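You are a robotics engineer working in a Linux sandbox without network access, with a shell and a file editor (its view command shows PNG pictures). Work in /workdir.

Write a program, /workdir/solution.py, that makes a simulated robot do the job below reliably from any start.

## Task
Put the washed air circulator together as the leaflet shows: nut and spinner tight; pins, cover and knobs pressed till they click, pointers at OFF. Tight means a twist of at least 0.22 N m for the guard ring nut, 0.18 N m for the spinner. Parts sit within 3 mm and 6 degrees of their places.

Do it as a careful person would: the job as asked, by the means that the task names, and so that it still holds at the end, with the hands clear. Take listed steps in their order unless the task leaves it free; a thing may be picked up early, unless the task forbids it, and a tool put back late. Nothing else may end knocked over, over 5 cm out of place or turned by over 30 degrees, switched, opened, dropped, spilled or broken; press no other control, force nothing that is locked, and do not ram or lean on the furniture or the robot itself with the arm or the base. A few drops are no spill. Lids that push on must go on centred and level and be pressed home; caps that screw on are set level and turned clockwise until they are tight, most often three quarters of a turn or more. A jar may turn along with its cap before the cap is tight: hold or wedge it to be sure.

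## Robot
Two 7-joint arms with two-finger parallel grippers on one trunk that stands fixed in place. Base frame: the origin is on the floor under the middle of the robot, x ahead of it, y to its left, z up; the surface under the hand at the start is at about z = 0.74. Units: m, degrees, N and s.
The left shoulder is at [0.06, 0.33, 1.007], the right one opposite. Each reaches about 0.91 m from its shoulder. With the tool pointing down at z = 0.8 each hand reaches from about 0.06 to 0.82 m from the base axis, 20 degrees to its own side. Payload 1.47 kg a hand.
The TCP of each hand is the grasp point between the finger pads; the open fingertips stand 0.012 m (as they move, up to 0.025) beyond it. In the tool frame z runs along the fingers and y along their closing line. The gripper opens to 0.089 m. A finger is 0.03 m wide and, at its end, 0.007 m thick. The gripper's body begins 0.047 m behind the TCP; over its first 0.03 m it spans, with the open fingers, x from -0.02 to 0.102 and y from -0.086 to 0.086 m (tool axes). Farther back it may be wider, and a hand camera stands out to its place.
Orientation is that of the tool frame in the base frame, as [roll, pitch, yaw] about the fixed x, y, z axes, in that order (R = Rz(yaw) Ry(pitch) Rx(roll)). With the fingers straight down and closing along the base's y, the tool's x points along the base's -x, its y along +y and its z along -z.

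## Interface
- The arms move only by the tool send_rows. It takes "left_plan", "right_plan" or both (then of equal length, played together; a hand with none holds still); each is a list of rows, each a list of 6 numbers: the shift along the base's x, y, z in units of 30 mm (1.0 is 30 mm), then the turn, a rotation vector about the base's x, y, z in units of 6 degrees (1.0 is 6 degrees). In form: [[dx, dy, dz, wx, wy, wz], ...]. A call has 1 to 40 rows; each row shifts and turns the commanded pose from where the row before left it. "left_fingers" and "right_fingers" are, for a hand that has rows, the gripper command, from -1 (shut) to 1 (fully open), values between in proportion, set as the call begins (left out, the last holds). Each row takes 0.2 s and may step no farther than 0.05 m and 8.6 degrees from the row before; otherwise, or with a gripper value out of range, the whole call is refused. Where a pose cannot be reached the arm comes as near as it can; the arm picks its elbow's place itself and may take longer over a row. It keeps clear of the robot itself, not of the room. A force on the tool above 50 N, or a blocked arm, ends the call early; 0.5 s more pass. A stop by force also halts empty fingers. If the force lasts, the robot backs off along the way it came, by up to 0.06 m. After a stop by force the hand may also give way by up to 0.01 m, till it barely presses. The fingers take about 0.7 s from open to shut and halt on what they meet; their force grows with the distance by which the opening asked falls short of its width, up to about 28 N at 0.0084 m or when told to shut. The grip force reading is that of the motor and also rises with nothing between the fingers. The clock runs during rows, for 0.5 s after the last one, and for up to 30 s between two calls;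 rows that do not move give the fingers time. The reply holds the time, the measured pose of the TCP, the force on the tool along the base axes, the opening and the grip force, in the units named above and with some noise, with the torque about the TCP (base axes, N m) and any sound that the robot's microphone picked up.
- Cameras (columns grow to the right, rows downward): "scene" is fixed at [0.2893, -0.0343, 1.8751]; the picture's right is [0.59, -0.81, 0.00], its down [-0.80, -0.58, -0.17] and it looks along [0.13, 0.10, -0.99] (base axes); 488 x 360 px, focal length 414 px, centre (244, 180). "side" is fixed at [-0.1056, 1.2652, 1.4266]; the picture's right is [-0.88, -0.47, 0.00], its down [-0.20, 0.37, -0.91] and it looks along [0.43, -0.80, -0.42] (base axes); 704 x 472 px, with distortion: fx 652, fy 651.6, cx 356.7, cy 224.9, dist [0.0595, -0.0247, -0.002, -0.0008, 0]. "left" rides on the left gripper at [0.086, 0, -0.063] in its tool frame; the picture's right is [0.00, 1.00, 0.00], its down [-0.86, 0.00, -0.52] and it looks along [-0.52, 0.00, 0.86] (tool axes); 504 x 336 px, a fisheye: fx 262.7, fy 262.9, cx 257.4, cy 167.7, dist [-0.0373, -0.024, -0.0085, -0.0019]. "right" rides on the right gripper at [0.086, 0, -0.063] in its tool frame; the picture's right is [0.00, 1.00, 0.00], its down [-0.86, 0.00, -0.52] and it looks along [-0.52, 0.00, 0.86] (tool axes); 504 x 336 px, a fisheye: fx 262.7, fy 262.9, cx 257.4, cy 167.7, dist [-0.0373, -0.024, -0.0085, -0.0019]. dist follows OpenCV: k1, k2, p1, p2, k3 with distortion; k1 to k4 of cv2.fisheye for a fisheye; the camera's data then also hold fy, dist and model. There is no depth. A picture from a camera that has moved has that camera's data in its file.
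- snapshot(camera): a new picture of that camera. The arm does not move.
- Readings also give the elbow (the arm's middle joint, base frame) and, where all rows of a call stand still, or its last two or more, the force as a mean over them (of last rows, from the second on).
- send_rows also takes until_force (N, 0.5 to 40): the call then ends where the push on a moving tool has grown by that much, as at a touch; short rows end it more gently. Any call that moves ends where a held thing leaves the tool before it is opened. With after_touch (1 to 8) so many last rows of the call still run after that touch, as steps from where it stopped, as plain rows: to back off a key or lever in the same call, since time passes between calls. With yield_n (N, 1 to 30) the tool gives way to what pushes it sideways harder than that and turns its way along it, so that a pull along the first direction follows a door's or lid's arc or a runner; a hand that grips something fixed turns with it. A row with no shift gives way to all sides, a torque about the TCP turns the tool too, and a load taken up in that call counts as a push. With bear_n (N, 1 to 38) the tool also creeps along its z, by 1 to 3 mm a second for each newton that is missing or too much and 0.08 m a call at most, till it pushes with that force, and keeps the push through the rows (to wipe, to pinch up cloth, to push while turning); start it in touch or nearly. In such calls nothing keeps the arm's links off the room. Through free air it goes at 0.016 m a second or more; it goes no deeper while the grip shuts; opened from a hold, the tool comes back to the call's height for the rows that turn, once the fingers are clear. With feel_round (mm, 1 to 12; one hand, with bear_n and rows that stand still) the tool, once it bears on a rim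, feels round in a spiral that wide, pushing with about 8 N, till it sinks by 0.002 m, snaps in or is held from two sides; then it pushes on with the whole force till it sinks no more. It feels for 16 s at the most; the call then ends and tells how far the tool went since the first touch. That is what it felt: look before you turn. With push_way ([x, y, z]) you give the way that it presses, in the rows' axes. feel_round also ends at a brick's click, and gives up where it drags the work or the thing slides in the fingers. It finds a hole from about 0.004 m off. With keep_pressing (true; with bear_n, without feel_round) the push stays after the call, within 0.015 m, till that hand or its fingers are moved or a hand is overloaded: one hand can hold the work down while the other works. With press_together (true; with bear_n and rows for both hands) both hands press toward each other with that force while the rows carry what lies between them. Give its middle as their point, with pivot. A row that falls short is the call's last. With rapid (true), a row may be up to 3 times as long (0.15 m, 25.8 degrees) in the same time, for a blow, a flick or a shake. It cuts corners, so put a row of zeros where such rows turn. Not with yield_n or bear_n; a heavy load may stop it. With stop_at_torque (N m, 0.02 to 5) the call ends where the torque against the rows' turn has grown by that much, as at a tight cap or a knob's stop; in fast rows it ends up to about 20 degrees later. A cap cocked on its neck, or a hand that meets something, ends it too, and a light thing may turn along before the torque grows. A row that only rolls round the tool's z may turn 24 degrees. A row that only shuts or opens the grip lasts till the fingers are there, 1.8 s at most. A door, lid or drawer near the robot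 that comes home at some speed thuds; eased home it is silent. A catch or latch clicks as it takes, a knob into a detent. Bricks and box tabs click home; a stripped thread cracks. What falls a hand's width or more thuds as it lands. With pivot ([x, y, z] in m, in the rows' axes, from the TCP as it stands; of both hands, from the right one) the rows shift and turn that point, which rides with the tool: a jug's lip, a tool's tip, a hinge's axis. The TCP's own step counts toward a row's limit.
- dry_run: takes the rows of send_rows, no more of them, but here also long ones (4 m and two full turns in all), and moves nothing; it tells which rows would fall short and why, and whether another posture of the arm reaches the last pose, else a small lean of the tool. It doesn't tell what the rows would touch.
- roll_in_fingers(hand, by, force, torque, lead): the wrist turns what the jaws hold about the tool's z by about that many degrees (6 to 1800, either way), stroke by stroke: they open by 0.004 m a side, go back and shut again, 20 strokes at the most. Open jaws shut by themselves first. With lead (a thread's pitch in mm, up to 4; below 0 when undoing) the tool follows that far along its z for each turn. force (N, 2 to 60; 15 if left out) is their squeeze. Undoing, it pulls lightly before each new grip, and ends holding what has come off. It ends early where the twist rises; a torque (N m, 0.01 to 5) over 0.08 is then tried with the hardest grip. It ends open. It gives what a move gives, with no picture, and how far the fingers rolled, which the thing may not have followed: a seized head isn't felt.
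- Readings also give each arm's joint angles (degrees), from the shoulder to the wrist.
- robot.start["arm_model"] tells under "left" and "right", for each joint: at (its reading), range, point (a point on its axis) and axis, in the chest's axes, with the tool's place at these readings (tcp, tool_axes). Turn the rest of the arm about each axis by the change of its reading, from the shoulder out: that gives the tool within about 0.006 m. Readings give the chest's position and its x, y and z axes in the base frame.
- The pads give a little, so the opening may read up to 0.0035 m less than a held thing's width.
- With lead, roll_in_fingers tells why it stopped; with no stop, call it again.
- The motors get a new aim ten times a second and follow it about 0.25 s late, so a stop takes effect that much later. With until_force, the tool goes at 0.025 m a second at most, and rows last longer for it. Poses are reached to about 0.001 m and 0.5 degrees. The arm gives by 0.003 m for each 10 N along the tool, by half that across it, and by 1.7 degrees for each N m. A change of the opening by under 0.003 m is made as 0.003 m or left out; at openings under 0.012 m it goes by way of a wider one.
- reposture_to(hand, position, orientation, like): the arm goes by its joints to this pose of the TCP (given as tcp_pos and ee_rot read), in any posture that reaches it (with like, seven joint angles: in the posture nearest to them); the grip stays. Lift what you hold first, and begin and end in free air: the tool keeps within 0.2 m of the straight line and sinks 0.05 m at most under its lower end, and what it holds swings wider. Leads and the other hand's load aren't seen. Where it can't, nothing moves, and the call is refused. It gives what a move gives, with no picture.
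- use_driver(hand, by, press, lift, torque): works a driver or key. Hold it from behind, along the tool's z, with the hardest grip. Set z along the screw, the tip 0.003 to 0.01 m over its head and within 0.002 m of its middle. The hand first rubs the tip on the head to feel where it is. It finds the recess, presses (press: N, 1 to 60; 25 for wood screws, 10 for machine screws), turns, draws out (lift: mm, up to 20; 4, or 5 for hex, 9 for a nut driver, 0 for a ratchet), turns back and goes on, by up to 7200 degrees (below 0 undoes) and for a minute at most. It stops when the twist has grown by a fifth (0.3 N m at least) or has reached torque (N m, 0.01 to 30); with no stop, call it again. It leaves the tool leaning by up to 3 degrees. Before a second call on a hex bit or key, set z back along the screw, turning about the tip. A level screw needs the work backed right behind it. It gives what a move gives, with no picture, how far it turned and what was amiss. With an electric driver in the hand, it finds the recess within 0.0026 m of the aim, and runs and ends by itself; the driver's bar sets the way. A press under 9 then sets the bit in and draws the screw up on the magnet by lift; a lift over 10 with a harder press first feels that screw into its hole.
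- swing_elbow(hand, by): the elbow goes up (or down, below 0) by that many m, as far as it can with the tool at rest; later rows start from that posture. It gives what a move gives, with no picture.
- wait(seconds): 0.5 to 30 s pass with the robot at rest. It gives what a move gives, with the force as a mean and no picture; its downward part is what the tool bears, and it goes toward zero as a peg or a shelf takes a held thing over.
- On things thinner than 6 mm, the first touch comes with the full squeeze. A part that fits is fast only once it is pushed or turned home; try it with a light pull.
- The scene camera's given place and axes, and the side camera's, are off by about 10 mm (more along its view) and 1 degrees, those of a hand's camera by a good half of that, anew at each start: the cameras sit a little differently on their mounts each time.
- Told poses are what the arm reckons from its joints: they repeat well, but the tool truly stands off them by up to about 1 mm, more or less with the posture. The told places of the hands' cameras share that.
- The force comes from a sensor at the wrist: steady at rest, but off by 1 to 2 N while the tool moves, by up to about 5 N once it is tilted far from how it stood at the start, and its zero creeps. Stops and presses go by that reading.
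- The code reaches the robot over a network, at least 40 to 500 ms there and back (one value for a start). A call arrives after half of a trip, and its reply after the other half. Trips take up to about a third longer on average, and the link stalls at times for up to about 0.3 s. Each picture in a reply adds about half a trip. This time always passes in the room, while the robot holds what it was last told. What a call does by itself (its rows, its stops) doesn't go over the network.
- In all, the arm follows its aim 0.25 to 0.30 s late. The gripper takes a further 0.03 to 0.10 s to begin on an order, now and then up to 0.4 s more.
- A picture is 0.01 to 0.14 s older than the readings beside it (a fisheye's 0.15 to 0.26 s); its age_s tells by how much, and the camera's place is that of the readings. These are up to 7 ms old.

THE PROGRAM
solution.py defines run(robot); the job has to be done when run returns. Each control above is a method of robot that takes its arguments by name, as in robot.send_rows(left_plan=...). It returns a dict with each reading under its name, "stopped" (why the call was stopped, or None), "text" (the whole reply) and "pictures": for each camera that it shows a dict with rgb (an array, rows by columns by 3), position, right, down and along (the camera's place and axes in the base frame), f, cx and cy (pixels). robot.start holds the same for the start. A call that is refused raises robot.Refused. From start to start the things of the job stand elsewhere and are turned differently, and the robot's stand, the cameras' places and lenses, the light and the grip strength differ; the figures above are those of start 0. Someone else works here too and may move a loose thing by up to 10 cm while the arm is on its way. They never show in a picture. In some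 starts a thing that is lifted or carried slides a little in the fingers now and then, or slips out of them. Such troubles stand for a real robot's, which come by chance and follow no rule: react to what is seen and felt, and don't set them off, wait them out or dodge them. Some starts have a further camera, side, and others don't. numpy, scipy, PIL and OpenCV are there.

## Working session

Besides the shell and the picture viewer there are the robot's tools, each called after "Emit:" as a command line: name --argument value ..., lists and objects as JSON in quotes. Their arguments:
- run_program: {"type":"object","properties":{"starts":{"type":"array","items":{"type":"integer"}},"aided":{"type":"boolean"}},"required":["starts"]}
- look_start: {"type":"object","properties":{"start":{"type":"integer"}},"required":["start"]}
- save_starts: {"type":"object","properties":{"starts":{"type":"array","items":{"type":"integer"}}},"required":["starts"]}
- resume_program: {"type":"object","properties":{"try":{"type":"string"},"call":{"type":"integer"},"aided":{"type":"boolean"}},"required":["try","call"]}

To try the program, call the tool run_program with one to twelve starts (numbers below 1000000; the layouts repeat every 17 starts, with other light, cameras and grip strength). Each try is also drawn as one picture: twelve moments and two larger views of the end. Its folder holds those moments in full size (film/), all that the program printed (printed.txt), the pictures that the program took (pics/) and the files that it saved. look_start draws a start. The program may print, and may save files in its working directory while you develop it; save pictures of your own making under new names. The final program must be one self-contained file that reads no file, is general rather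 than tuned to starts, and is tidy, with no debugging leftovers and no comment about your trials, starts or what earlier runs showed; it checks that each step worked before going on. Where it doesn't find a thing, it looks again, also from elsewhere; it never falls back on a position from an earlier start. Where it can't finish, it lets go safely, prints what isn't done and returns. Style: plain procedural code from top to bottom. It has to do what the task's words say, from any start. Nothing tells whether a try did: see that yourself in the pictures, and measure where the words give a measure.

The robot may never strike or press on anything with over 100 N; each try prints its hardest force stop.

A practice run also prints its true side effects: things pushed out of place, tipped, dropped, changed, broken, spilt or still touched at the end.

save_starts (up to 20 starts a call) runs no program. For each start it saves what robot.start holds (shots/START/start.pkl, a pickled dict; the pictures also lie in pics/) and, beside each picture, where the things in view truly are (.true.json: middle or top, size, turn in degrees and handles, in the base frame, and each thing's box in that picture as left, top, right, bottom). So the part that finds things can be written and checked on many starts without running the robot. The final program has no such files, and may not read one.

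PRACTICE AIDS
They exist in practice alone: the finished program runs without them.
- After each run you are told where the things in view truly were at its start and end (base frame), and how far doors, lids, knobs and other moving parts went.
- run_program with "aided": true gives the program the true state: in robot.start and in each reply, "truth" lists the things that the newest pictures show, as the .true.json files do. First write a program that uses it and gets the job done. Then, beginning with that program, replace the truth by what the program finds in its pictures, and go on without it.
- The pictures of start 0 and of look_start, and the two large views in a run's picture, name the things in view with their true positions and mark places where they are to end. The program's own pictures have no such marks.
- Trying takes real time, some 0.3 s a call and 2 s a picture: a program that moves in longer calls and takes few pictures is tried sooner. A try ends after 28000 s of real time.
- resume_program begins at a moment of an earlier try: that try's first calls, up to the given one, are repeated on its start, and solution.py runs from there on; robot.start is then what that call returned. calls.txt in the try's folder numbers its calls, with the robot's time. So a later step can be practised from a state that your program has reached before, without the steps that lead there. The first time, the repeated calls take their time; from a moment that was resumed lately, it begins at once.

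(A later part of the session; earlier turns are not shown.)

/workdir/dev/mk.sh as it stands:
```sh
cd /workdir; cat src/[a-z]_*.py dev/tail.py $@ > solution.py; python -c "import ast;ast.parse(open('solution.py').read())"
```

```bash
cd /workdir && sh dev/mk.sh && python -m pyflakes solution.py 2>/dev/null | head
```

```text
(no output)
```

Emit:
run_program --starts '[0,1,3,7,14]' --aided true

```text
start 0: the program ran to its end; ended at 1131 s after 575 calls; force stops 0; side effects: none; picture: runs/020_start0/film.png
truly, at the start (base frame, m): fan body middle [0.445, 0.14, 0.82], turned -90.0 degrees; rear guard middle [0.477, 0.487, 0.764], turned -90.0 degrees; fan impeller middle [0.369, 0.341, 0.757], turned -90.0 degrees; front guard middle [0.483, -0.203, 0.771], turned -90.0 degrees; guard ring nut middle [0.545, -0.03, 0.751], turned -90.0 degrees; spinner middle [0.463, -0.045, 0.753], turned -95.0 degrees; centre cover middle [0.398, -0.03, 0.753], turned -90.0 degrees; locking pin middle [0.293, -0.158, 0.753], turned 59.0 degrees; locking pin middle [0.322, -0.234, 0.751], turned -13.0 degrees; locking pin middle [0.342, -0.276, 0.751], turned -55.0 degrees; control knob middle [0.346, 0.0, 0.752], turned -90.0 degrees; control knob middle [0.312, -0.109, 0.752], turned -136.0 degrees; guard tray middle [0.44, -0.145, 0.75], turned -90.0 degrees; fan leaflet middle [0.705, -0.01, 0.873], turned -90.0 degrees; blade tray middle [0.44, 0.425, 0.746], turned -90.0 degrees
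truly, at the end (base frame, m): fan body middle [0.443, 0.14, 0.82], turned -93.0 degrees; rear guard middle [0.472, 0.138, 0.86], turned -93.0 degrees; fan impeller middle [0.471, 0.138, 0.877], turned -112.0 degrees; front guard middle [0.458, 0.139, 0.903], turned -93.0 degrees; guard ring nut middle [0.468, 0.139, 0.85], turned -128.0 degrees; spinner middle [0.468, 0.139, 0.899], turned -133.0 degrees; centre cover middle [0.398, -0.03, 0.753], turned -90.0 degrees; locking pin middle [0.293, -0.158, 0.753], turned 59.0 degrees; locking pin middle [0.323, -0.232, 0.751], turned 70.0 degrees; locking pin middle [0.344, -0.274, 0.751], turned 29.0 degrees; control knob middle [0.366, 0.19, 0.775], turned -95.0 degrees; control knob middle [0.36, 0.1, 0.775], turned -94.0 degrees; guard tray middle [0.44, -0.145, 0.75], turned -90.0 degrees; fan leaflet middle [0.705, -0.01, 0.873], turned -90.0 degrees
truly, parts that move: socket bar switch turns from -6 (shut) to 6 (open) degrees: -6 at the start, -6 to -6 on the way, -6 at the end
Setback('the left arm was stopped on its way: out of reach')

start 1: the program ran to its end; ended at 1185 s after 683 calls; force stops 0; side effects: ac pin is still touched; picture: runs/020_start1/film.png
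truly, at the start (base frame, m): fan body middle [0.595, 0.09, 0.82], turned -90.0 degrees; rear guard middle [0.612, 0.436, 0.764], turned -90.0 degrees; fan impeller middle [0.505, 0.29, 0.757], turned -90.0 degrees; front guard middle [0.633, -0.253, 0.771], turned -90.0 degrees; guard ring nut middle [0.695, -0.08, 0.751], turned -90.0 degrees; spinner middle [0.607, -0.1, 0.753], turned 174.0 degrees; centre cover middle [0.538, -0.058, 0.753], turned -173.0 degrees; locking pin middle [0.47, -0.215, 0.76], turned -90.0 degrees; locking pin middle [0.451, -0.287, 0.751], turned -30.0 degrees; locking pin middle [0.501, -0.327, 0.751], turned -71.0 degrees; control knob middle [0.438, 0.007, 0.748], turned -78.0 degrees; control knob middle [0.477, -0.145, 0.752], turned -90.0 degrees; guard tray middle [0.59, -0.195, 0.75], turned -90.0 degrees; blade tray middle [0.575, 0.374, 0.746], turned -90.0 degrees
truly, at the end (base frame, m): fan body middle [0.595, 0.093, 0.82], turned -96.0 degrees; rear guard middle [0.624, 0.089, 0.86], turned -97.0 degrees; fan impeller middle [0.619, 0.093, 0.877], turned 9.0 degrees; front guard middle [0.61, 0.091, 0.903], turned -97.0 degrees; guard ring nut middle [0.619, 0.09, 0.85], turned -89.0 degrees; spinner middle [0.619, 0.09, 0.899], turned -174.0 degrees; centre cover middle [0.538, -0.058, 0.753], turned -173.0 degrees; locking pin middle [0.522, 0.102, 0.895], turned -127.0 degrees; locking pin middle [0.452, -0.285, 0.751], turned 54.0 degrees; locking pin middle [0.504, -0.327, 0.751], turned 14.0 degrees; control knob middle [0.52, 0.146, 0.775], turned -97.0 degrees; control knob middle [0.51, 0.057, 0.775], turned -98.0 degrees; blade tray middle [0.575, 0.374, 0.746], turned -90.0 degrees; guard tray middle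 [0.59, -0.195, 0.75], turned -90.0 degrees; fan leaflet middle [0.871, -0.055, 0.873], turned -87.0 degrees
truly, parts that move: socket bar switch turns from -6 (shut) to 6 (open) degrees: -6 at the start, -6 to -6 on the way, -6 at the end
Setback('the pin did not go into its place')

start 3: the program ran to its end; ended at 373 s after 254 calls; force stops 0; side effects: ac rear is still touched; picture: runs/020_start3/film.png
truly, at the start (base frame, m): fan body middle [0.692, 0.145, 0.82], turned -90.0 degrees; rear guard middle [0.727, 0.487, 0.764], turned -90.0 degrees; fan impeller middle [0.619, 0.341, 0.757], turned -90.0 degrees; front guard middle [0.729, -0.198, 0.771], turned -90.0 degrees; guard ring nut middle [0.792, -0.025, 0.751], turned -90.0 degrees; spinner middle [0.707, -0.054, 0.753], turned 100.0 degrees; centre cover middle [0.652, -0.066, 0.753], turned 173.0 degrees; locking pin middle [0.544, -0.159, 0.751], turned 75.0 degrees; locking pin middle [0.566, -0.205, 0.76], turned -90.0 degrees; locking pin middle [0.546, -0.285, 0.751], turned 92.0 degrees; control knob middle [0.611, 0.002, 0.752], turned -59.0 degrees; control knob middle [0.549, -0.106, 0.752], turned -122.0 degrees; guard tray middle [0.686, -0.14, 0.75], turned -90.0 degrees
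truly, at the end (base frame, m): fan body middle [0.692, 0.145, 0.82], turned -90.0 degrees; rear guard middle [0.732, 0.128, 0.878], turned -91.0 degrees; fan impeller middle [0.619, 0.341, 0.757], turned -90.0 degrees; front guard middle [0.729, -0.198, 0.771], turned -90.0 degrees; guard ring nut middle [0.792, -0.025, 0.751], turned -90.0 degrees; spinner middle [0.707, -0.054, 0.753], turned 100.0 degrees; centre cover middle [0.652, -0.066, 0.753], turned 173.0 degrees; locking pin middle [0.541, -0.158, 0.751], turned 162.0 degrees; locking pin middle [0.566, -0.205, 0.76], turned -90.0 degrees; locking pin middle [0.548, -0.284, 0.751], turned 6.0 degrees; control knob middle [0.612, 0.191, 0.775], turned -90.0 degrees; control knob middle [0.612, 0.101, 0.775], turned -91.0 degrees; fan leaflet middle [0.955, -0.01, 0.873], turned -90.0 degrees; guard tray middle [0.686, -0.14, 0.75], turned -90.0 degrees
Setback('the fingers met something beside the nut')

start 7: the program ran to its end; ended at 404 s after 286 calls; force stops 0; side effects: ac nut is still touched; picture: runs/020_start7/film.png
truly, at the start (base frame, m): fan body middle [0.588, 0.091, 0.82], turned -90.0 degrees; rear guard middle [0.627, 0.437, 0.764], turned -90.0 degrees; fan impeller middle [0.519, 0.291, 0.757], turned -90.0 degrees; front guard middle [0.624, -0.252, 0.771], turned -90.0 degrees; guard ring nut middle [0.687, -0.079, 0.751], turned -90.0 degrees; spinner middle [0.612, -0.079, 0.753], turned -90.0 degrees; centre cover middle [0.523, -0.098, 0.753], turned -103.0 degrees; locking pin middle [0.442, -0.223, 0.751], turned 81.0 degrees; locking pin middle [0.444, -0.268, 0.751], turned 106.0 degrees; locking pin middle [0.49, -0.294, 0.751], turned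 9.0 degrees; control knob middle [0.459, -0.061, 0.752], turned -163.0 degrees; control knob middle [0.469, -0.143, 0.752], turned -90.0 degrees; guard tray middle [0.581, -0.193, 0.75], turned -90.0 degrees
truly, at the end (base frame, m): fan body middle [0.588, 0.091, 0.82], turned -90.0 degrees; rear guard middle [0.617, 0.091, 0.86], turned -90.0 degrees; fan impeller middle [0.519, 0.291, 0.757], turned -90.0 degrees; front guard middle [0.624, -0.252, 0.771], turned -90.0 degrees; guard ring nut middle [0.614, 0.091, 0.877], turned -91.0 degrees; spinner middle [0.612, -0.079, 0.753], turned -90.0 degrees; centre cover middle [0.523, -0.098, 0.753], turned -103.0 degrees; locking pin middle [0.442, -0.223, 0.751], turned 4.0 degrees; locking pin middle [0.444, -0.268, 0.751], turned -174.0 degrees; locking pin middle [0.491, -0.296, 0.751], turned -77.0 degrees; control knob middle [0.508, 0.047, 0.775], turned -91.0 degrees; control knob middle [0.509, 0.137, 0.775], turned -90.0 degrees; fan leaflet middle [0.87, -0.028, 0.873], turned -85.0 degrees; blade tray middle [0.59, 0.375, 0.746], turned -90.0 degrees; guard tray middle [0.581, -0.193, 0.75], turned -90.0 degrees
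truly, parts that move: socket bar switch turns from -6 (shut) to 6 (open) degrees: -6 at the start, -6 to -6 on the way, -6 at the end
Setback('the nut does not sit right in the fingers')

start 14: the program ran to its end; ended at 143 s after 82 calls; force stops 0; side effects: ac timer is still touched; picture: runs/020_start14/film.png
truly, at the start (base frame, m): fan body middle [0.695, 0.09, 0.82], turned -90.0 degrees; rear guard middle [0.727, 0.437, 0.764], turned -90.0 degrees; fan impeller middle [0.619, 0.291, 0.757], turned -90.0 degrees; front guard middle [0.733, -0.253, 0.771], turned -90.0 degrees; guard ring nut middle [0.795, -0.08, 0.751], turned -90.0 degrees; spinner middle [0.736, -0.092, 0.753], turned -4.0 degrees; centre cover middle [0.645, -0.057, 0.753], turned 52.0 degrees; locking pin middle [0.608, -0.222, 0.751], turned -41.0 degrees; locking pin middle [0.604, -0.259, 0.751], turned -62.0 degrees; locking pin middle [0.585, -0.293, 0.751], turned 112.0 degrees; control knob middle [0.549, -0.008, 0.748], turned -15.0 degrees; control knob middle [0.601, -0.163, 0.752], turned 35.0 degrees; guard tray middle [0.69, -0.195, 0.75], turned -90.0 degrees
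truly, at the end (base frame, m): fan body middle [0.695, 0.09, 0.82], turned -90.0 degrees; rear guard middle [0.727, 0.437, 0.764], turned -90.0 degrees; fan impeller middle [0.619, 0.291, 0.757], turned -90.0 degrees; front guard middle [0.733, -0.253, 0.771], turned -90.0 degrees; guard ring nut middle [0.795, -0.08, 0.751], turned -90.0 degrees; spinner middle [0.736, -0.092, 0.753], turned -4.0 degrees; centre cover middle [0.645, -0.057, 0.753], turned 52.0 degrees; locking pin middle [0.61, -0.221, 0.751], turned 44.0 degrees; locking pin middle [0.606, -0.258, 0.751], turned 24.0 degrees; locking pin middle [0.587, -0.292, 0.751], turned 26.0 degrees; control knob middle [0.549, -0.008, 0.748], turned -15.0 degrees; control knob middle [0.615, 0.136, 0.799], turned -90.0 degrees; blade tray middle [0.69, 0.375, 0.746], turned -90.0 degrees; guard tray middle [0.69, -0.195, 0.75], turned -90.0 degrees; fan leaflet middle [0.979, -0.056, 0.873], turned -88.0 degrees
Setback('the knob does not sit right in the fingers')
```

```bash
cd /workdir; echo ---14; tail -n +62 runs/020_start14/log.txt | head -42 | cut -c1-200
```

```text
---14
 107.3 #59     . send r 1  (0.6308 -0.2699 0.9576 s6 l25) F [0.2, 0.0, -0.1] Tz 0.01 o 0.0888 q3 -4 q7 -0  
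 109.7 #60     . repo r 0  (0.6575 0.1016 0.9570 s-12 l37) F [0.1, -0.2, -0.1] Tz 0.02 o 0.0888 q3 -2 q7 75  
 111.1 #61     . send r 3  (0.6577 0.1020 0.9164 s-12 l37) F [0.0, 0.0, 0.1] Tz 0.01 o 0.0888 q3 -3 q7 78  
 115.7 #63     . repo r 0  (0.6983 0.0387 0.9168 s78 l37) F [-0.2, 0.3, 0.0] Tz -0.01 o 0.0888 q3 2 q7 -78  
 116.9 #64     . send r 2  (0.6991 0.0384 0.9167 s78 l37) F [-0.2, 0.5, 0.2] Tz -0.02 o 0.0888 q3 2 q7 -78  
 116.9 #65     fit body moved [-0.3 -0.3 -0.3] share 0.76 err [-0.5  0.4  0.2] true [0.695, 0.09, 0.82] yaw -90.0/-90 tilt 0/0
 116.9 #65    > pick right knob 1
 118.8 #66     . send r 1 {'right_fingers': -0.09909909909909909} (0.6986 0.0384 0.9169 s78 l37) F [-0.06, 0.08, 0.04] Tz 0.01 o 0.0404 q3 1 q7 -78  
 120.5 #67     . repo r 0  (0.6003 -0.1626 0.8324 s108 l16) F [0.0, 0.0, -0.3] Tz 0.0 o 0.0404 q3 1 q7 -108  
 121.8 #68     . send r 2  (0.6005 -0.1608 0.8220 s107 l16) F [0.0, 0.1, 0.0] Tz 0.01 o 0.0404 q3 1 q7 -108  
 121.8 #69     fit knob 1 moved [0.3 0.1 0. ] share 0.86 err [0.  0.7 0.2] true [0.601, -0.163, 0.752] yaw 35.0/33 tilt 0/0
 121.8 #69     fit pointer moved [-0.2  0.3  0. ] share 1.00 err [-0.2  1.   0.2] true [0.601, -0.163, 0.752] yaw 35.0/34 tilt 0/0
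 121.8 #69     > grasp right knob 1 0.0268
 124.1 #70      . send r 5  (0.6011 -0.1612 0.7992 s108 l16) F [0.04, 0.04, 0.04] Tz 0.0 o 0.0404 q3 2 q7 -110  
 125.3 #71      . send r 2  (0.6000 -0.1616 0.7953 s108 l16) F [0.1, 0.1, 0.1] Tz 0.02 o 0.0404 q3 2 q7 -110  
 126.5 #72      . send r 2  (0.6003 -0.1606 0.7912 s108 l16) F [0.0, 0.2, 0.1] Tz 0.01 o 0.0404 q3 2 q7 -110  
 127.7 #73      . send r 2  (0.6009 -0.1621 0.7874 s108 l16) F [0.1, 0.2, 0.0] Tz 0.01 o 0.0404 q3 2 q7 -110  
 128.8 #74      . send r 2  (0.6004 -0.1609 0.7832 s108 l16) F [-0.1, 0.1, -0.1] Tz 0.0 o 0.0404 q3 2 q7 -110  
 130.0 #75      . send r 2  (0.6001 -0.1621 0.7790 s108 l16) F [0.0, 0.0, 0.2] Tz 0.02 o 0.0404 q3 3 q7 -111  
 131.2 #76      . send r 2  (0.6007 -0.1605 0.7782 s108 l16) F [-0.1, 0.1, -0.1] Tz 0.01 o 0.0404 q3 3 q7 -111  
 132.4 #77      . send r 2  (0.6004 -0.1617 0.7770 s108 l16) F [-0.1, 0.1, -0.1] Tz 0.01 o 0.0404 q3 3 q7 -111  
 133.8 #78      . send r 1 {'right_fingers': -1.0} (0.6005 -0.1617 0.7771 s108 l16) F [-0.06, 0.11, -0.01] Tz 0.01 o 0.026 q3 3 q7 -111  
 133.8 #78     > regard right
 133.8 #79      fit pointer moved [ 0.6 -0.5 -0. ] share 0.82 err [ 0.4  0.5 -0.8] true [0.601, -0.163, 0.753] yaw 35.0/35 tilt 0/0
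 133.8 #79       in hand [-10.2   0.5  31.5] err [ 0.4  0.5 -0.8] true [0.601, -0.163, 0.753] yaw 35.0/35 tilt 0/0
 136.3 #80     . send r 6  (0.6007 -0.1613 0.8073 s108 l16) F [-0.1, 0.3, 0.2] Tz 0.01 o 0.026 q3 2 q7 -109  
 136.3 #80    > insert right 0.01 0.002
 142.8 #81     . send r 28  (0.6154 0.1357 0.8233 s-16 l16) F [-0.2, 0.1, -0.2] Tz 0.01 o 0.026 q3 -29 q7 55  
 142.8 #81     > regard right
 142.8 #82      fit pointer moved [-0.  -0.   0.3] share 0.11 err [-0.7 -0.5 -0.3] true [0.615, 0.136, 0.799] yaw -90.0/-90 tilt 0/0
 142.8 #82      fit pointer moved [-0.  -0.   4.2] share 0.14 err [-0.7 -0.5 -0.3] true [0.615, 0.136, 0.799] yaw -90.0/-90 tilt 0/0
 142.8 #82      fit pointer moved [-0.  -0.   8.2] share 0.11 err [-0.7 -0.5 -0.3] true [0.615, 0.136, 0.799] yaw -90.0/-90 tilt 0/0
 142.8 #82      ! regard Setback('the knob does not sit right in the fingers')
 142.8 #82     ! insert Setback('the knob does not sit right in the fingers')
 142.8 #82    ! install Setback('the knob does not sit right in the fingers')
 142.8 #82   ! fit_knob Setback('the knob does not sit right in the fingers')
 142.8 #82  Traceback (most recent call last):
  File "solution.py", line 1309, in run
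    try: dev_run(DevRobot(robot))
         ~~~~~~~^^^^^^^^^^^^^^^^^
  File "solution.py", line 1223, in run
    fit_knob(1)
```

```bash
cd /workdir && echo ---3; awk '/> fit_rear/{f=1} f' runs/020_start3/log.txt | grep -v "^ *File\|^    [a-z~^]" | cut -c1-170 | tail -n +12 | head -90
```

```text
---3
 268.7 #184     . send l 1  (0.6291 0.4395 0.9762 s11 l25) F [0.9, -0.5, 0.3] Tz 0.04 o 0.0887 q3 -5 q7 -1  
 271.2 #185     . repo l 0  (0.6597 0.1173 0.9771 s29 l37) F [0.9, -1.0, 0.5] Tz 0.11 o 0.0887 q3 -2 q7 82  
 272.7 #186     . send l 4  (0.6605 0.1177 0.9159 s29 l37) F [0.8, -1.1, 0.3] Tz 0.11 o 0.0887 q3 -4 q7 89  
 277.3 #188     . repo l 0  (0.6810 0.1903 0.9167 s-61 l37) F [1.3, -0.3, 0.9] Tz -0.08 o 0.0887 q3 -0 q7 -90  
 278.3 #189     . send l 2  (0.6805 0.1895 0.9170 s-61 l37) F [1.2, -0.5, 1.0] Tz -0.06 o 0.0887 q3 -0 q7 -90  
 278.3 #190     fit body moved [ 1.5  1.4 -0.4] share 0.61 err [ 1.2 -0.   0.1] true [0.692, 0.145, 0.82] yaw -90.0/-91 tilt 0/0
 278.3 #190    > pick left rear guard
 280.1 #191     . send l 1 {'left_fingers': -0.5045045045045046} (0.6805 0.1895 0.9169 s-61 l37) F [1.25, -0.42, 1.01] Tz -0.07 o 0.0215 q3 -0 q7 -90  
 283.6 #192     . repo l 0  (0.6496 0.5301 0.8660 s60 l-0) F [-0.4, -0.1, -0.1] Tz -0.01 o 0.0215 q3 -1 q7 41  
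 284.8 #193     . send l 2  (0.6493 0.5305 0.8458 s60 l-0) F [-0.3, 0.0, 0.1] Tz 0.0 o 0.0215 q3 -1 q7 41  
 284.8 #194     fit rear guard moved [ 0.3 -0.1  0. ] share 0.72 err [ 1.6 -0.   0.5] true [0.727, 0.487, 0.764] yaw -90.0/-90 tilt 0/0
 284.8 #194     > grasp left rear guard 0.0075
 286.7 #195      . send l 5  (0.6500 0.5302 0.8232 s60 l-0) F [-0.3, -0.06, 0.0] Tz 0.0 o 0.0215 q3 -1 q7 41  
 287.7 #196      . send l 2  (0.6501 0.5301 0.8191 s60 l0) F [-0.2, 0.1, 0.0] Tz 0.0 o 0.0215 q3 -1 q7 41  
 288.8 #197      . send l 2  (0.6501 0.5303 0.8153 s60 l-0) F [-0.2, 0.1, 0.1] Tz 0.0 o 0.0215 q3 -1 q7 41  
 289.9 #198      . send l 2  (0.6502 0.5302 0.8111 s60 l0) F [-0.2, 0.1, 0.0] Tz 0.0 o 0.0215 q3 -1 q7 41  
 290.9 #199      . send l 2  (0.6500 0.5304 0.8069 s60 l-0) F [-0.1, 0.1, 0.1] Tz -0.01 o 0.0215 q3 -1 q7 41  
 292.0 #200      . send l 2  (0.6503 0.5303 0.8031 s60 l0) F [-0.2, 0.1, 0.1] Tz 0.0 o 0.0215 q3 -1 q7 41  
 293.1 #201      . send l 2  (0.6502 0.5304 0.8010 s60 l0) F [-0.1, 0.2, 0.1] Tz 0.0 o 0.0215 q3 -1 q7 41  
 294.1 #202      . send l 1 {'left_fingers': -1.0} (0.6502 0.5304 0.8010 s60 l0) F [-0.16, 0.03, 0.12] Tz -0.02 o 0.0075 q3 -1 q7 41  
 294.1 #202     > regard left
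 294.1 #203      fit rear guard moved [-0.   0.2  0.6] share 0.77 err [0.4 0.1 1.1] true [0.728, 0.487, 0.764] yaw -90.0/-90 tilt 0/1
 294.1 #203       in hand [-0.2 85.6 56.5] err [0.4 0.1 1.1] true [0.728, 0.487, 0.764] yaw -90.0/-90 tilt 0/1
 296.2 #204     . send l 6  (0.6501 0.5300 0.8309 s60 l0) F [-0.3, 0.0, -0.7] Tz 0.0 o 0.0075 q3 -1 q7 41  
 296.2 #204    > insert left 0.018 0.002
 302.9 #205     . send l 28  (0.6456 0.1895 0.9266 s59 l-1) F [-0.3, 0.1, -0.5] Tz 0.0 o 0.0075 q3 7 q7 74  
 302.9 #205     > regard left
 302.9 #206      fit rear guard moved [-0.   0.5  0. ] share 0.67 err [ 0.9 -0.3  0.9] true [0.722, 0.145, 0.89] yaw -91.0/-91 tilt 1/0
 302.9 #206      fit rear guard moved [-0.   0.4  4. ] share 0.69 err [ 0.9 -0.3  0.9] true [0.722, 0.145, 0.89] yaw -91.0/-91 tilt 1/0
 302.9 #206      fit rear guard moved [0.  0.4 8. ] share 0.68 err [ 0.9 -0.3  0.9] true [0.722, 0.145, 0.89] yaw -91.0/-91 tilt 1/0
 302.9 #206       in hand [ 0.2 85.4 56.5] err [ 0.9 -0.3  0.9] true [0.722, 0.145, 0.89] yaw -91.0/-91 tilt 1/0
 304.5 #207     . send l 3  (0.6453 0.1891 0.9184 s59 l-0) F [-0.1, -0.04, -0.66] Tz 0.0 o 0.0075 q3 7 q7 74  
 305.6 #208     . send l 2  (0.6453 0.1894 0.9160 s59 l-0) F [-0.1, 0.1, -0.6] Tz 0.0 o 0.0075 q3 7 q7 74  
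 306.7 #209     . send l 2  (0.6451 0.1892 0.9136 s59 l-0) F [-0.2, -0.1, -0.6] Tz 0.0 o 0.0075 q3 7 q7 74  
 307.7 #210     . send l 2  (0.6450 0.1893 0.9124 s59 l-0) F [-0.1, 0.1, -0.5] Tz 0.0 o 0.0075 q3 7 q7 74  
 308.8 #211     . send l 2  (0.6450 0.1895 0.9098 s59 l-0) F [-0.2, 0.0, -0.4] Tz 0.0 o 0.0075 q3 7 q7 74  
 309.9 #212     . send l 2  (0.6449 0.1892 0.9079 s59 l-0) F [-0.1, -0.1, -0.5] Tz 0.0 o 0.0075 q3 7 q7 74  
 310.9 #213     . send l 2  (0.6459 0.1892 0.9064 s59 l-0) F [-0.1, -0.1, -0.7] Tz 0.0 o 0.0075 q3 7 q7 74  
 312.0 #214     . send l 2  (0.6443 0.1888 0.9043 s59 l-0) F [-0.1, 0.4, -0.3] Tz 0.02 o 0.0075 q3 7 q7 74  
 313.0 #215     . send l 2  (0.6456 0.1893 0.9022 s59 l-0) F [-0.2, 0.0, -0.5] Tz 0.0 o 0.0075 q3 7 q7 74  
 314.1 #216     . send l 2  (0.6455 0.1891 0.8996 s59 l-0) F [-0.2, -0.2, -0.4] Tz 0.0 o 0.0075 q3 7 q7 74  
 315.2 #217     . send l 2  (0.6452 0.1893 0.8983 s59 l0) F [-0.1, -0.1, -0.3] Tz 0.0 o 0.0075 q3 7 q7 74  
 316.2 #218     . send l 2  (0.6453 0.1891 0.8970 s59 l-0) F [0.0, -0.2, 1.5] Tz 0.0 o 0.0075 q3 7 q7 74  
 317.3 #219     . send l 2  (0.6453 0.1891 0.8970 s59 l-0) F [-1.6, 0.3, 3.8] Tz -0.02 o 0.0075 q3 7 q7 74  
 317.3 #219    > let_go left
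 318.3 #220     . send l 2  (0.6453 0.1891 0.8970 s59 l-0) F [-0.8, 0.1, 2.9] Tz -0.02 o 0.0075 q3 7 q7 74  
 319.4 #221     . send l 1 {'left_fingers': -0.6509009009009009} (0.6452 0.1893 0.8963 s59 l-0) F [-0.3, 0.03, 0.98] Tz 0.0 o 0.0159 q3 7 q7 74  
 321.3 #222     . send l 6  (0.6444 0.1889 0.9268 s59 l-0) F [0.0, 0.1, 0.0] Tz -0.01 o 0.0159 q3 7 q7 74  
 322.8 #223   . send l 3  (0.6443 0.1891 0.9862 s59 l-0) F [-0.2, 0.3, 0.1] Tz 0.0 o 0.0159 q3 7 q7 74  
 326.7 #224   . repo l 0  (0.6818 0.1912 0.9863 s-61 l37) F [1.1, -0.3, 1.2] Tz -0.06 o 0.0159 q3 3 q7 -81  
 327.7 #225   . send l 2  (0.6825 0.1913 0.9764 s-61 l37) F [1.4, -0.4, 1.4] Tz -0.08 o 0.0159 q3 4 q7 -82  
 329.2 #226   . send l 1 {'left_fingers': 1.0} (0.6831 0.1921 0.9766 s-61 l37) F [1.29, -0.36, 1.28] Tz -0.07 o 0.0887 q3 4 q7 -82  
 333.5 #228   . repo l 0  (0.6613 0.1193 0.9766 s29 l37) F [0.9, -1.0, 0.4] Tz 0.1 o 0.0887 q3 -3 q7 82  
 334.6 #229   . send l 2  (0.6624 0.1188 0.9767 s29 l37) F [0.6, -1.0, 0.4] Tz 0.09 o 0.0887 q3 -3 q7 82  
 334.6 #230   fit rear guard moved [ 0.5 -0.2  0. ] share 0.78 err [1.  0.4 0.5] true [0.722, 0.144, 0.86] yaw -91.0/-91 tilt 0/0
 334.6 #230  > fit_nut
 334.6 #230   > find nut
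 334.6 #230    > survey right 0
 337.4 #231     . repo l 0  (0.3797 0.5003 0.9994 s25 l5) F [0.1, -0.2, 0.3] Tz 0.0 o 0.0887 q3 -0 q7 -3  
 338.4 #232     . send l 2  (0.3804 0.5000 1.0004 s25 l5) F [0.1, -0.1, 0.2] Tz -0.01 o 0.0887 q3 -0 q7 -3  
 339.9 #233     . repo r 0  (0.6286 -0.0329 0.9539 s27 l25) F [0.1, -0.1, 0.4] Tz 0.02 o 0.0887 q3 0 q7 1  
 341.0 #234     . send r 2  (0.6299 -0.0340 0.9560 s27 l25) F [0.3, -0.4, 0.5] Tz 0.05 o 0.0887 q3 1 q7 0  
 342.4 #236     . repo r 0  (0.6245 -0.2195 0.9550 s11 l25) F [-0.2, -0.4, 0.5] Tz 0.01 o 0.0887 q3 -6 q7 -1  
 343.5 #237     . send r 2  (0.6257 -0.2164 0.9550 s11 l25) F [0.4, 0.0, 0.7] Tz 0.02 o 0.0887 q3 -6 q7 -1  
 343.5 #238     fit tray moved [0.5 0.2 0. ] share 0.87 err [-0.8 -0.9  0. ] true [0.686, -0.14, 0.75] yaw -90.0/-90 tilt 0/0
 343.5 #238      seen front guard(23,-344) impeller(-104,195) cover(-64,-212) spinner(-10,-200) nut(74,-171) pin 1(-165,-446) pin 2(-149,-352) pin 3(-178,-319)
 343.5 #238   > install nut 0.008
 343.5 #238    choose nut cost 1.09 left (0.7846 -0.0254 0.7733 s-16 l40) (0.7128 0.1462 0.8793 s-16 l40)
 343.5 #238    > locate left
 350.2 #239     . repo r 0  (0.4997 -0.3104 1.0007 s3 l5) F [0.5, -0.4, 0.9] Tz 0.02 o 0.0887 q3 -1 q7 -0  
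 351.3 #240     . send r 2  (0.5002 -0.3093 0.9993 s3 l5) F [0.4, -0.2, 0.7] Tz 0.0 o 0.0887 q3 -1 q7 -0  
 354.0 #241     . repo l 0  (0.6619 0.1185 0.9864 s29 l37) F [0.7, -0.9, 0.4] Tz 0.09 o 0.0887 q3 -0 q7 82  
 355.1 #242     . send l 2  (0.6611 0.1191 0.9863 s29 l37) F [0.7, -0.8, 0.5] Tz 0.08 o 0.0887 q3 -0 q7 81  
 359.4 #244     . repo l 0  (0.6821 0.1915 0.9865 s-61 l37) F [1.2, -0.5, 1.0] Tz -0.05 o 0.0887 q3 3 q7 -81  
 360.5 #245     . send l 2  (0.6819 0.1915 0.9862 s-61 l37) F [1.4, -0.4, 1.3] Tz -0.08 o 0.0887 q3 3 q7 -82  
 360.5 #246     fit rim moved [0.1 0.  0.4] share 0.76 err [1.1 0.4 0.9] true [0.722, 0.144, 0.86] yaw -91.0/-91 tilt 0/0
 360.5 #246    > pick left nut
 362.0 #247     . send l 1 {'left_fingers': 0.39639639639639634} (0.6820 0.1915 0.9864 s-61 l37) F [1.32, -0.49, 1.15] Tz -0.06 o 0.0615 q3 3 q7 -82  
 365.1 #248     . repo l 0  (0.7847 -0.0262 0.9688 s-16 l40) F [1.9, -1.0, 1.3] Tz 0.04 o 0.0615 q3 -1 q7 22  
 368.2 #249     . send l 8  (0.7846 -0.0246 0.8196 s-16 l40) F [1.7, -0.9, 1.1] Tz 0.04 o 0.0615 q3 -5 q7 27  
 368.2 #250     fit nut moved [2.3 1.6 0. ] share 0.38 err [ 0.3 -0.3  0. ] true [0.792, -0.025, 0.751] yaw -90.0/-91 tilt 0/0
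 368.2 #250     > grasp left nut 0.049
 370.1 #251      . send l 5  (0.7891 -0.0253 0.8052 s-16 l40) F [1.69, -2.52, 10.5] Tz 0.09 o 0.0623 q3 -7 q7 28  
 371.1 #252      . send l 2  (0.7875 -0.0263 0.8045 s-16 l40) F [1.6, -2.6, 12.9] Tz 0.07 o 0.0629 q3 -7 q7 28  
 372.2 #253      . send l 2  (0.7876 -0.0262 0.8042 s-16 l40) F [1.7, -3.1, 13.4] Tz 0.09 o 0.0629 q3 -7 q7 28  
 373.2 #254      . send l 2  (0.7881 -0.0266 0.8035 s-16 l40) F [1.6, -2.5, 13.9] Tz 0.09 o 0.0629 q3 -8 q7 28  
 373.2 #254      ! grasp Setback('the fingers met something beside the nut')
 373.2 #254     ! pick Setback('the fingers met something beside the nut')
 373.2 #254    ! install Setback('the fingers met something beside the nut')
 373.2 #254   ! fit_nut Setback('the fingers met something beside the nut')
```

```bash
cd /workdir && ls && wc -l src/*.py dev/*.py && cat src/a_base.py src/b_arm.py src/c_room.py
```

```text
dev
pics
runs
shots
solution.py
src
src_old19
start0
   103 src/a_base.py
    85 src/b_arm.py
    56 src/c_room.py
   117 src/d_move.py
    70 src/e_see.py
   129 src/f_fit.py
    57 src/g_find.py
   145 src/h_survey.py
   252 src/i_handle.py
   121 src/j_pins.py
   101 src/k_job.py
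    99 dev/ba.py
    21 dev/cam.py
    21 dev/kin.py
    18 dev/lay.py
    41 dev/lib0.py
    46 dev/lib1.py
    26 dev/m1.py
    33 dev/m2.py
    45 dev/m3.py
    10 dev/sh.py
    14 dev/show.py
    30 dev/sim1.py
    12 dev/t1.py
     8 dev/t10.py
    13 dev/t11.py
     9 dev/t12.py
    27 dev/t13.py
    19 dev/t14.py
    46 dev/t15.py
    16 dev/t16.py
    21 dev/t17.py
     7 dev/t18.py
    20 dev/t19.py
    12 dev/t2.py
    12 dev/t3.py
    10 dev/t4.py
    44 dev/t5.py
    13 dev/t6.py
    16 dev/t7.py
    20 dev/t8.py
    21 dev/t9.py
    55 dev/t_collect.py
    21 dev/t_rep.py
    75 dev/tail.py
    69 dev/v.py
  2206 total
"""Assembles the air circulator in the order of its leaflet.

Units are m, degrees and N. A part's frame has its origin under its axis and z up as
it is fitted. A tool pose is (x, y, z, side, lean): `side` is the compass direction of
the hand's camera, `lean` swings the fingers from straight down toward that side.
"""
import cv2
import numpy as np
from scipy.optimize import least_squares
from scipy.spatial.transform import Rotation

HANDS = ('left', 'right')
TABLE, TRAY_FLOOR = 0.740, 0.744
WIDE = 0.0888
UP = np.array([0.0, 0.0, 1.0])

# Places on the body, on a guard and on the tray that has the pins' sockets.
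AXIS, PEG = (0, 0), (-0.0315, 0)
STEMS = [(-0.105, 0.045), (-0.105, -0.045)]
LUGS = [(-0.098, 0), (0.049, -0.0849), (0.049, 0.0849)]
SOCKETS = [(-0.12, -0.02), (-0.12, -0.065), (-0.12, -0.11)]

link = {}       # the robot, its last readings, the clicks heard and the frame of the bench
aim = {}        # hand -> commanded tool frame
mount = {}      # hand -> shift and turn of its camera from where it is said to be
held = {}       # hand -> (name, frame of the part in the tool frame)
where = {}      # name -> frame of a thing as last seen
fixed = set()   # the body and the parts that sit on it
fast = set()    # the parts that have clicked home or are tight
turns = {}      # name -> degrees by which a threaded part has been turned on


class Setback(Exception):
    """A step did not work and has to be begun again."""


# ---------------------------------------------------------------- frames

def upright(x=0.0, y=0.0, z=0.0, yaw=0.0):
    c, s = np.cos(np.radians(yaw)), np.sin(np.radians(yaw))
    return np.array([[c, -s, 0, x], [s, c, 0, y], [0, 0, 1, z], [0, 0, 0, 1.0]])


def nudge(step):
    """The frame for a shift (m) and a rotation vector (rad)."""
    frame = np.eye(4)
    frame[:3, :3], frame[:3, 3] = Rotation.from_rotvec(step[3:]).as_matrix(), step[:3]
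    return frame


def tool_frame(pose):
    pose = np.asarray(pose, float)
    side, lean = np.radians(pose[..., 3]), np.radians(pose[..., 4])
    c, s, cl, sl, zero = np.cos(side), np.sin(side), np.cos(lean), np.sin(lean), 0 * side
    rows = [[c * cl, s, c * sl, pose[..., 0]], [s * cl, -c, s * sl, pose[..., 1]],
            [sl, zero, -cl, pose[..., 2]], [zero, zero, zero, zero + 1]]
    return np.moveaxis(np.array(rows), (0, 1), (-2, -1))


def tool_pose(frame):
    side = np.degrees(np.arctan2(frame[..., 0, 1], -frame[..., 1, 1]))
    lean = np.degrees(np.arctan2(frame[..., 2, 0], -frame[..., 2, 2]))
    return np.concatenate([frame[..., :3, 3], side[..., None], lean[..., None]], -1)


def apply(frame, points):
    return np.asarray(points, float) @ np.swapaxes(frame[..., :3, :3], -1, -2) + (
        frame[:3, 3] if frame.ndim == 2 else frame[..., None, :3, 3])


def inverse(frame):
    return np.linalg.inv(frame)


def raised(frame, height):
    return upright(z=height) @ frame


def wrap(angle):
    return (angle + 180) % 360 - 180


def heading(vector):
    return np.degrees(np.arctan2(vector[..., 1], vector[..., 0]))


def toward(angle):
    angle = np.radians(angle)
    return np.stack([np.cos(angle), np.sin(angle), 0 * angle], -1)


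def length(vector):
    return np.linalg.norm(vector, axis=-1)


def dot(first, second):
    return (first * second).sum(-1)


def kind(name):
    return name.rstrip(' 0123456789')


# ---------------------------------------------------------------- the arms

UPPER_ARM, FOREARM, WRIST_OFFSET, HAND_LENGTH = 0.2977, 0.3511, 0.076, 0.247
UPPER_ARM_BEND, FOREARM_BEND = 10.15, 12.75
STRETCH = 0.636
CAMERA = np.array([[0, -0.8559, -0.5172, 0.0862], [1, 0, 0, 0], [0, -0.5172, 0.8559, -0.063], [0, 0, 0, 1]])


def shoulder(hand):
    start = link['robot'].start
    return np.add(start['chest position'], start['arm_model'][hand]['point'][0])


def bearing(hand, point):
    return heading(np.asarray(point)[..., :3] - shoulder(hand))


def posture(hand, frames):
    """The wrist's distance from the shoulder and the joint angles that reach tool frames with the elbow up."""
    rolls = np.arange(-180, 180, 3.0)
    along = frames[..., None, :3, 2]
    out = apply(frames, toward(rolls)) - frames[..., None, :3, 3]
    wrist = frames[..., None, :3, 3] - HAND_LENGTH * along - WRIST_OFFSET * out - shoulder(hand)
    span, ahead, hinge = length(wrist), toward(heading(wrist)), np.cross(out, along)
    rise, level = np.arcsin(wrist[..., 2] / span), np.cross(UP, ahead)
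    lower, upper = (np.arccos(np.clip((span ** 2 + a ** 2 - b ** 2) / (2 * span * a), -1, 1))
                    for a, b in ((FOREARM, UPPER_ARM), (UPPER_ARM, FOREARM)))
    slope = rise - lower - np.radians(FOREARM_BEND)
    forearm = np.cos(slope)[..., None] * ahead + np.sin(slope)[..., None] * UP
    twist = np.degrees(np.arctan2(dot(np.cross(level, hinge), forearm), dot(level, hinge)))
    pitch = 90 - np.degrees(rise + upper) - UPPER_ARM_BEND
    sign = 1 if hand == 'right' else -1
    joints = [sign * heading(wrist), pitch, 0 * span, 90 - np.degrees(slope) - pitch, sign * twist,
              np.degrees(np.arctan2(dot(out, -forearm), -dot(along, forearm))) % 360 - 180, -sign * (rolls + 0 * span)]
    best = np.argmin(abs(dot(hinge, forearm)) * 400 + abs(twist), -1)[..., None]
    span, *joints = (np.take_along_axis(values, best, -1)[..., 0] for values in [span] + joints)
    return span, np.stack(joints, -1)


def wall_gap(hand, joints):
    """How much nearer the elbow may come to the wall on the right."""
    swing, pitch = np.radians(joints[..., 0]), np.radians(joints[..., 1] + UPPER_ARM_BEND)
    return shoulder(hand)[1] + UPPER_ARM * np.sin(pitch) * np.sin(swing) - link['bench'][1, 3] + 0.497


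def strain(hand, frames):
    """How awkward tool frames are for the arm; from 1 on they are out of bounds."""
    span, joints = posture(hand, frames)
    return np.max([(span - 0.56) / (STRETCH - 0.56), (0.30 - span) / 0.10, 1 - wall_gap(hand, joints) / 0.016,
                   abs(joints[..., 4]) / 60, (abs(joints[..., 6]) - 70) / 72, 0 * span], 0)


def within_reach(hand, poses):
    """The poses, shifted toward the shoulder if they are too far, and away from it if the elbow would meet the wall."""
    poses = np.array(poses, float)
    for _ in range(5):
        span, joints = posture(hand, tool_frame(poses))
        shift = np.clip(-4 * wall_gap(hand, joints), 0, 0.04) * (joints[..., 0] > 0) - np.maximum(span - STRETCH, 0)
        poses[..., :3] += shift[..., None] * toward(bearing(hand, poses))
    return poses


def fingertip(opening):
    """How far the fingertips stand beyond the TCP."""
    return np.sqrt(0.055 ** 2 - (opening / 2 - 0.009) ** 2) - 0.0297


def finger_points(opening, step):
    """Points on the outside of both fingers, in the tool frame."""
    across = np.linspace(-0.015, 0.015, round(0.03 / step) + 1)
    points = [(x, y, 0) for x in across for y in (0, 0.0035)]
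    for back in np.arange(0, min(10 * step, 0.046), step):
        points += [(x, 0.007 + 0.41 * back, -back) for x in across] + [(x, 0, -back) for x in (-0.015, 0.015)]
    points = np.add(points, [0, opening / 2, fingertip(opening)])
    return np.vstack([points, points * [1, -1, 1]])


def hand_points(opening, step):
    """Points on the fingers and, with some room to spare, on the gripper, its camera and the wrist."""
    points = [(x, y, -0.043) for x in (-0.023, 0.023) for y in np.linspace(-1, 1, 9) * (0.063 + 0.3 * opening)]
    points += [(x, y, z) for x, z in ((0.045, -0.07), (0.07, -0.06), (0.106, -0.045), (0.117, -0.085)) for y in (-0.022, 0, 0.022)]
    points += [0.053 * toward(a) - back * UP for a in range(0, 360, 45) for back in (0.095, 0.14, 0.19, 0.24, 0.29)]
    return np.vstack([finger_points(opening, step), points])


# ---------------------------------------------------------------- what is in the way

def block(radius, top, bottom=0.0, middle=AXIS, hollow=-1.0, sizes=(0, 0)):
    """An upright cylinder or tube; with sizes, its round corners are drawn apart into a box."""
    return radius, top, bottom, middle, hollow, sizes


BULK = {
    'knob': [block(0.0135, 0.017)], 'nut': [block(0.025, 0.014)], 'spinner': [block(0.015, 0.018)],
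    'cover': [block(0.021, 0.018)], 'socket': [block(0.011, 0.016)],
    'pin': [block(0.007, 0.027, 0.013), block(0.003, 0.013)],
    'impeller': [block(0.019, 0.026), block(0.04, 0.013), block(0.076, 0.024, hollow=0.04)],
    'rear guard': [block(0.06, 0.004), block(0.076, 0.014, hollow=0.06), block(0.09, 0.041, hollow=0.078),
                   block(0.005, 0.041, 0.03, (0.105, 0), sizes=(0.012, 0.025))] + [block(0.01, 0.041, 0.03, lug) for lug in LUGS],
    'front guard': [block(0.09, 0.012), block(0.083, 0.024), block(0.074, 0.033), block(0.06, 0.040), block(0.021, 0.054)]
    + [block(0.01, 0.009, middle=lug) for lug in LUGS],
    'body': [block(0.03, 0.026, middle=(-0.025, 0), sizes=(0.085, 0.055)), block(0.04, 0.1), block(0.016, 0.118), block(0.005, 0.161),
             block(0.005, 0.09, sizes=(0.015, 0.055))],
    'tray': [block(0.015, 0.012, hollow=0.011, sizes=(0.14, 0.15)), block(0.015, 0, -0.01, sizes=(0.14, 0.15))],
}


def clearance(points, skip=()):
    """Distance of points from the table, the things on it, the leaflet and the wall."""
    local = apply(inverse(link['bench']), points)
    gaps = [0.82 * (0.135 - local[..., 0]) + 0.57 * local[..., 2], local[..., 1] + 0.60, local[..., 2] + 0.004]
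    for name in set(where) - set(skip):
        local = apply(inverse(where[name]), points)
        for radius, top, bottom, middle, hollow, sizes in BULK[kind(name)]:
            out = length(np.maximum(abs(local[..., :2] - middle) - sizes, 0))
            gaps.append(np.max([out - radius, hollow - out, local[..., 2] - top, bottom - local[..., 2]], 0))
        gaps = [np.min(gaps, 0)]
    return np.min(gaps, 0)


def outline(name):
    """Points round a part, in its own frame."""
    return np.vstack([np.r_[middle, height] + radius * toward(np.arange(0, 360, 30.0))
                      for radius, top, bottom, middle, _, _ in BULK[kind(name)] for height in (bottom, top)])


def room(hand, frames, opening=None):
    """The least clearance of the hand and its load in each of the tool frames."""
    points, skip = hand_points(opening or float(reading(hand, 'opening')), 0.015), ()
    if hand in held:
        name, grip = held[hand]
        points, skip = np.vstack([points, apply(grip, outline(name))]), (name,)
    return clearance(apply(frames, points), skip).min(-1)


def floor(point):
    """The height of the table or the tray under a point."""
    inside = [(abs(apply(inverse(frame), point)[:2]) < (0.155, 0.165)).all() for name, frame in where.items() if kind(name) == 'tray']
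    return TRAY_FLOOR if any(inside) else TABLE
```

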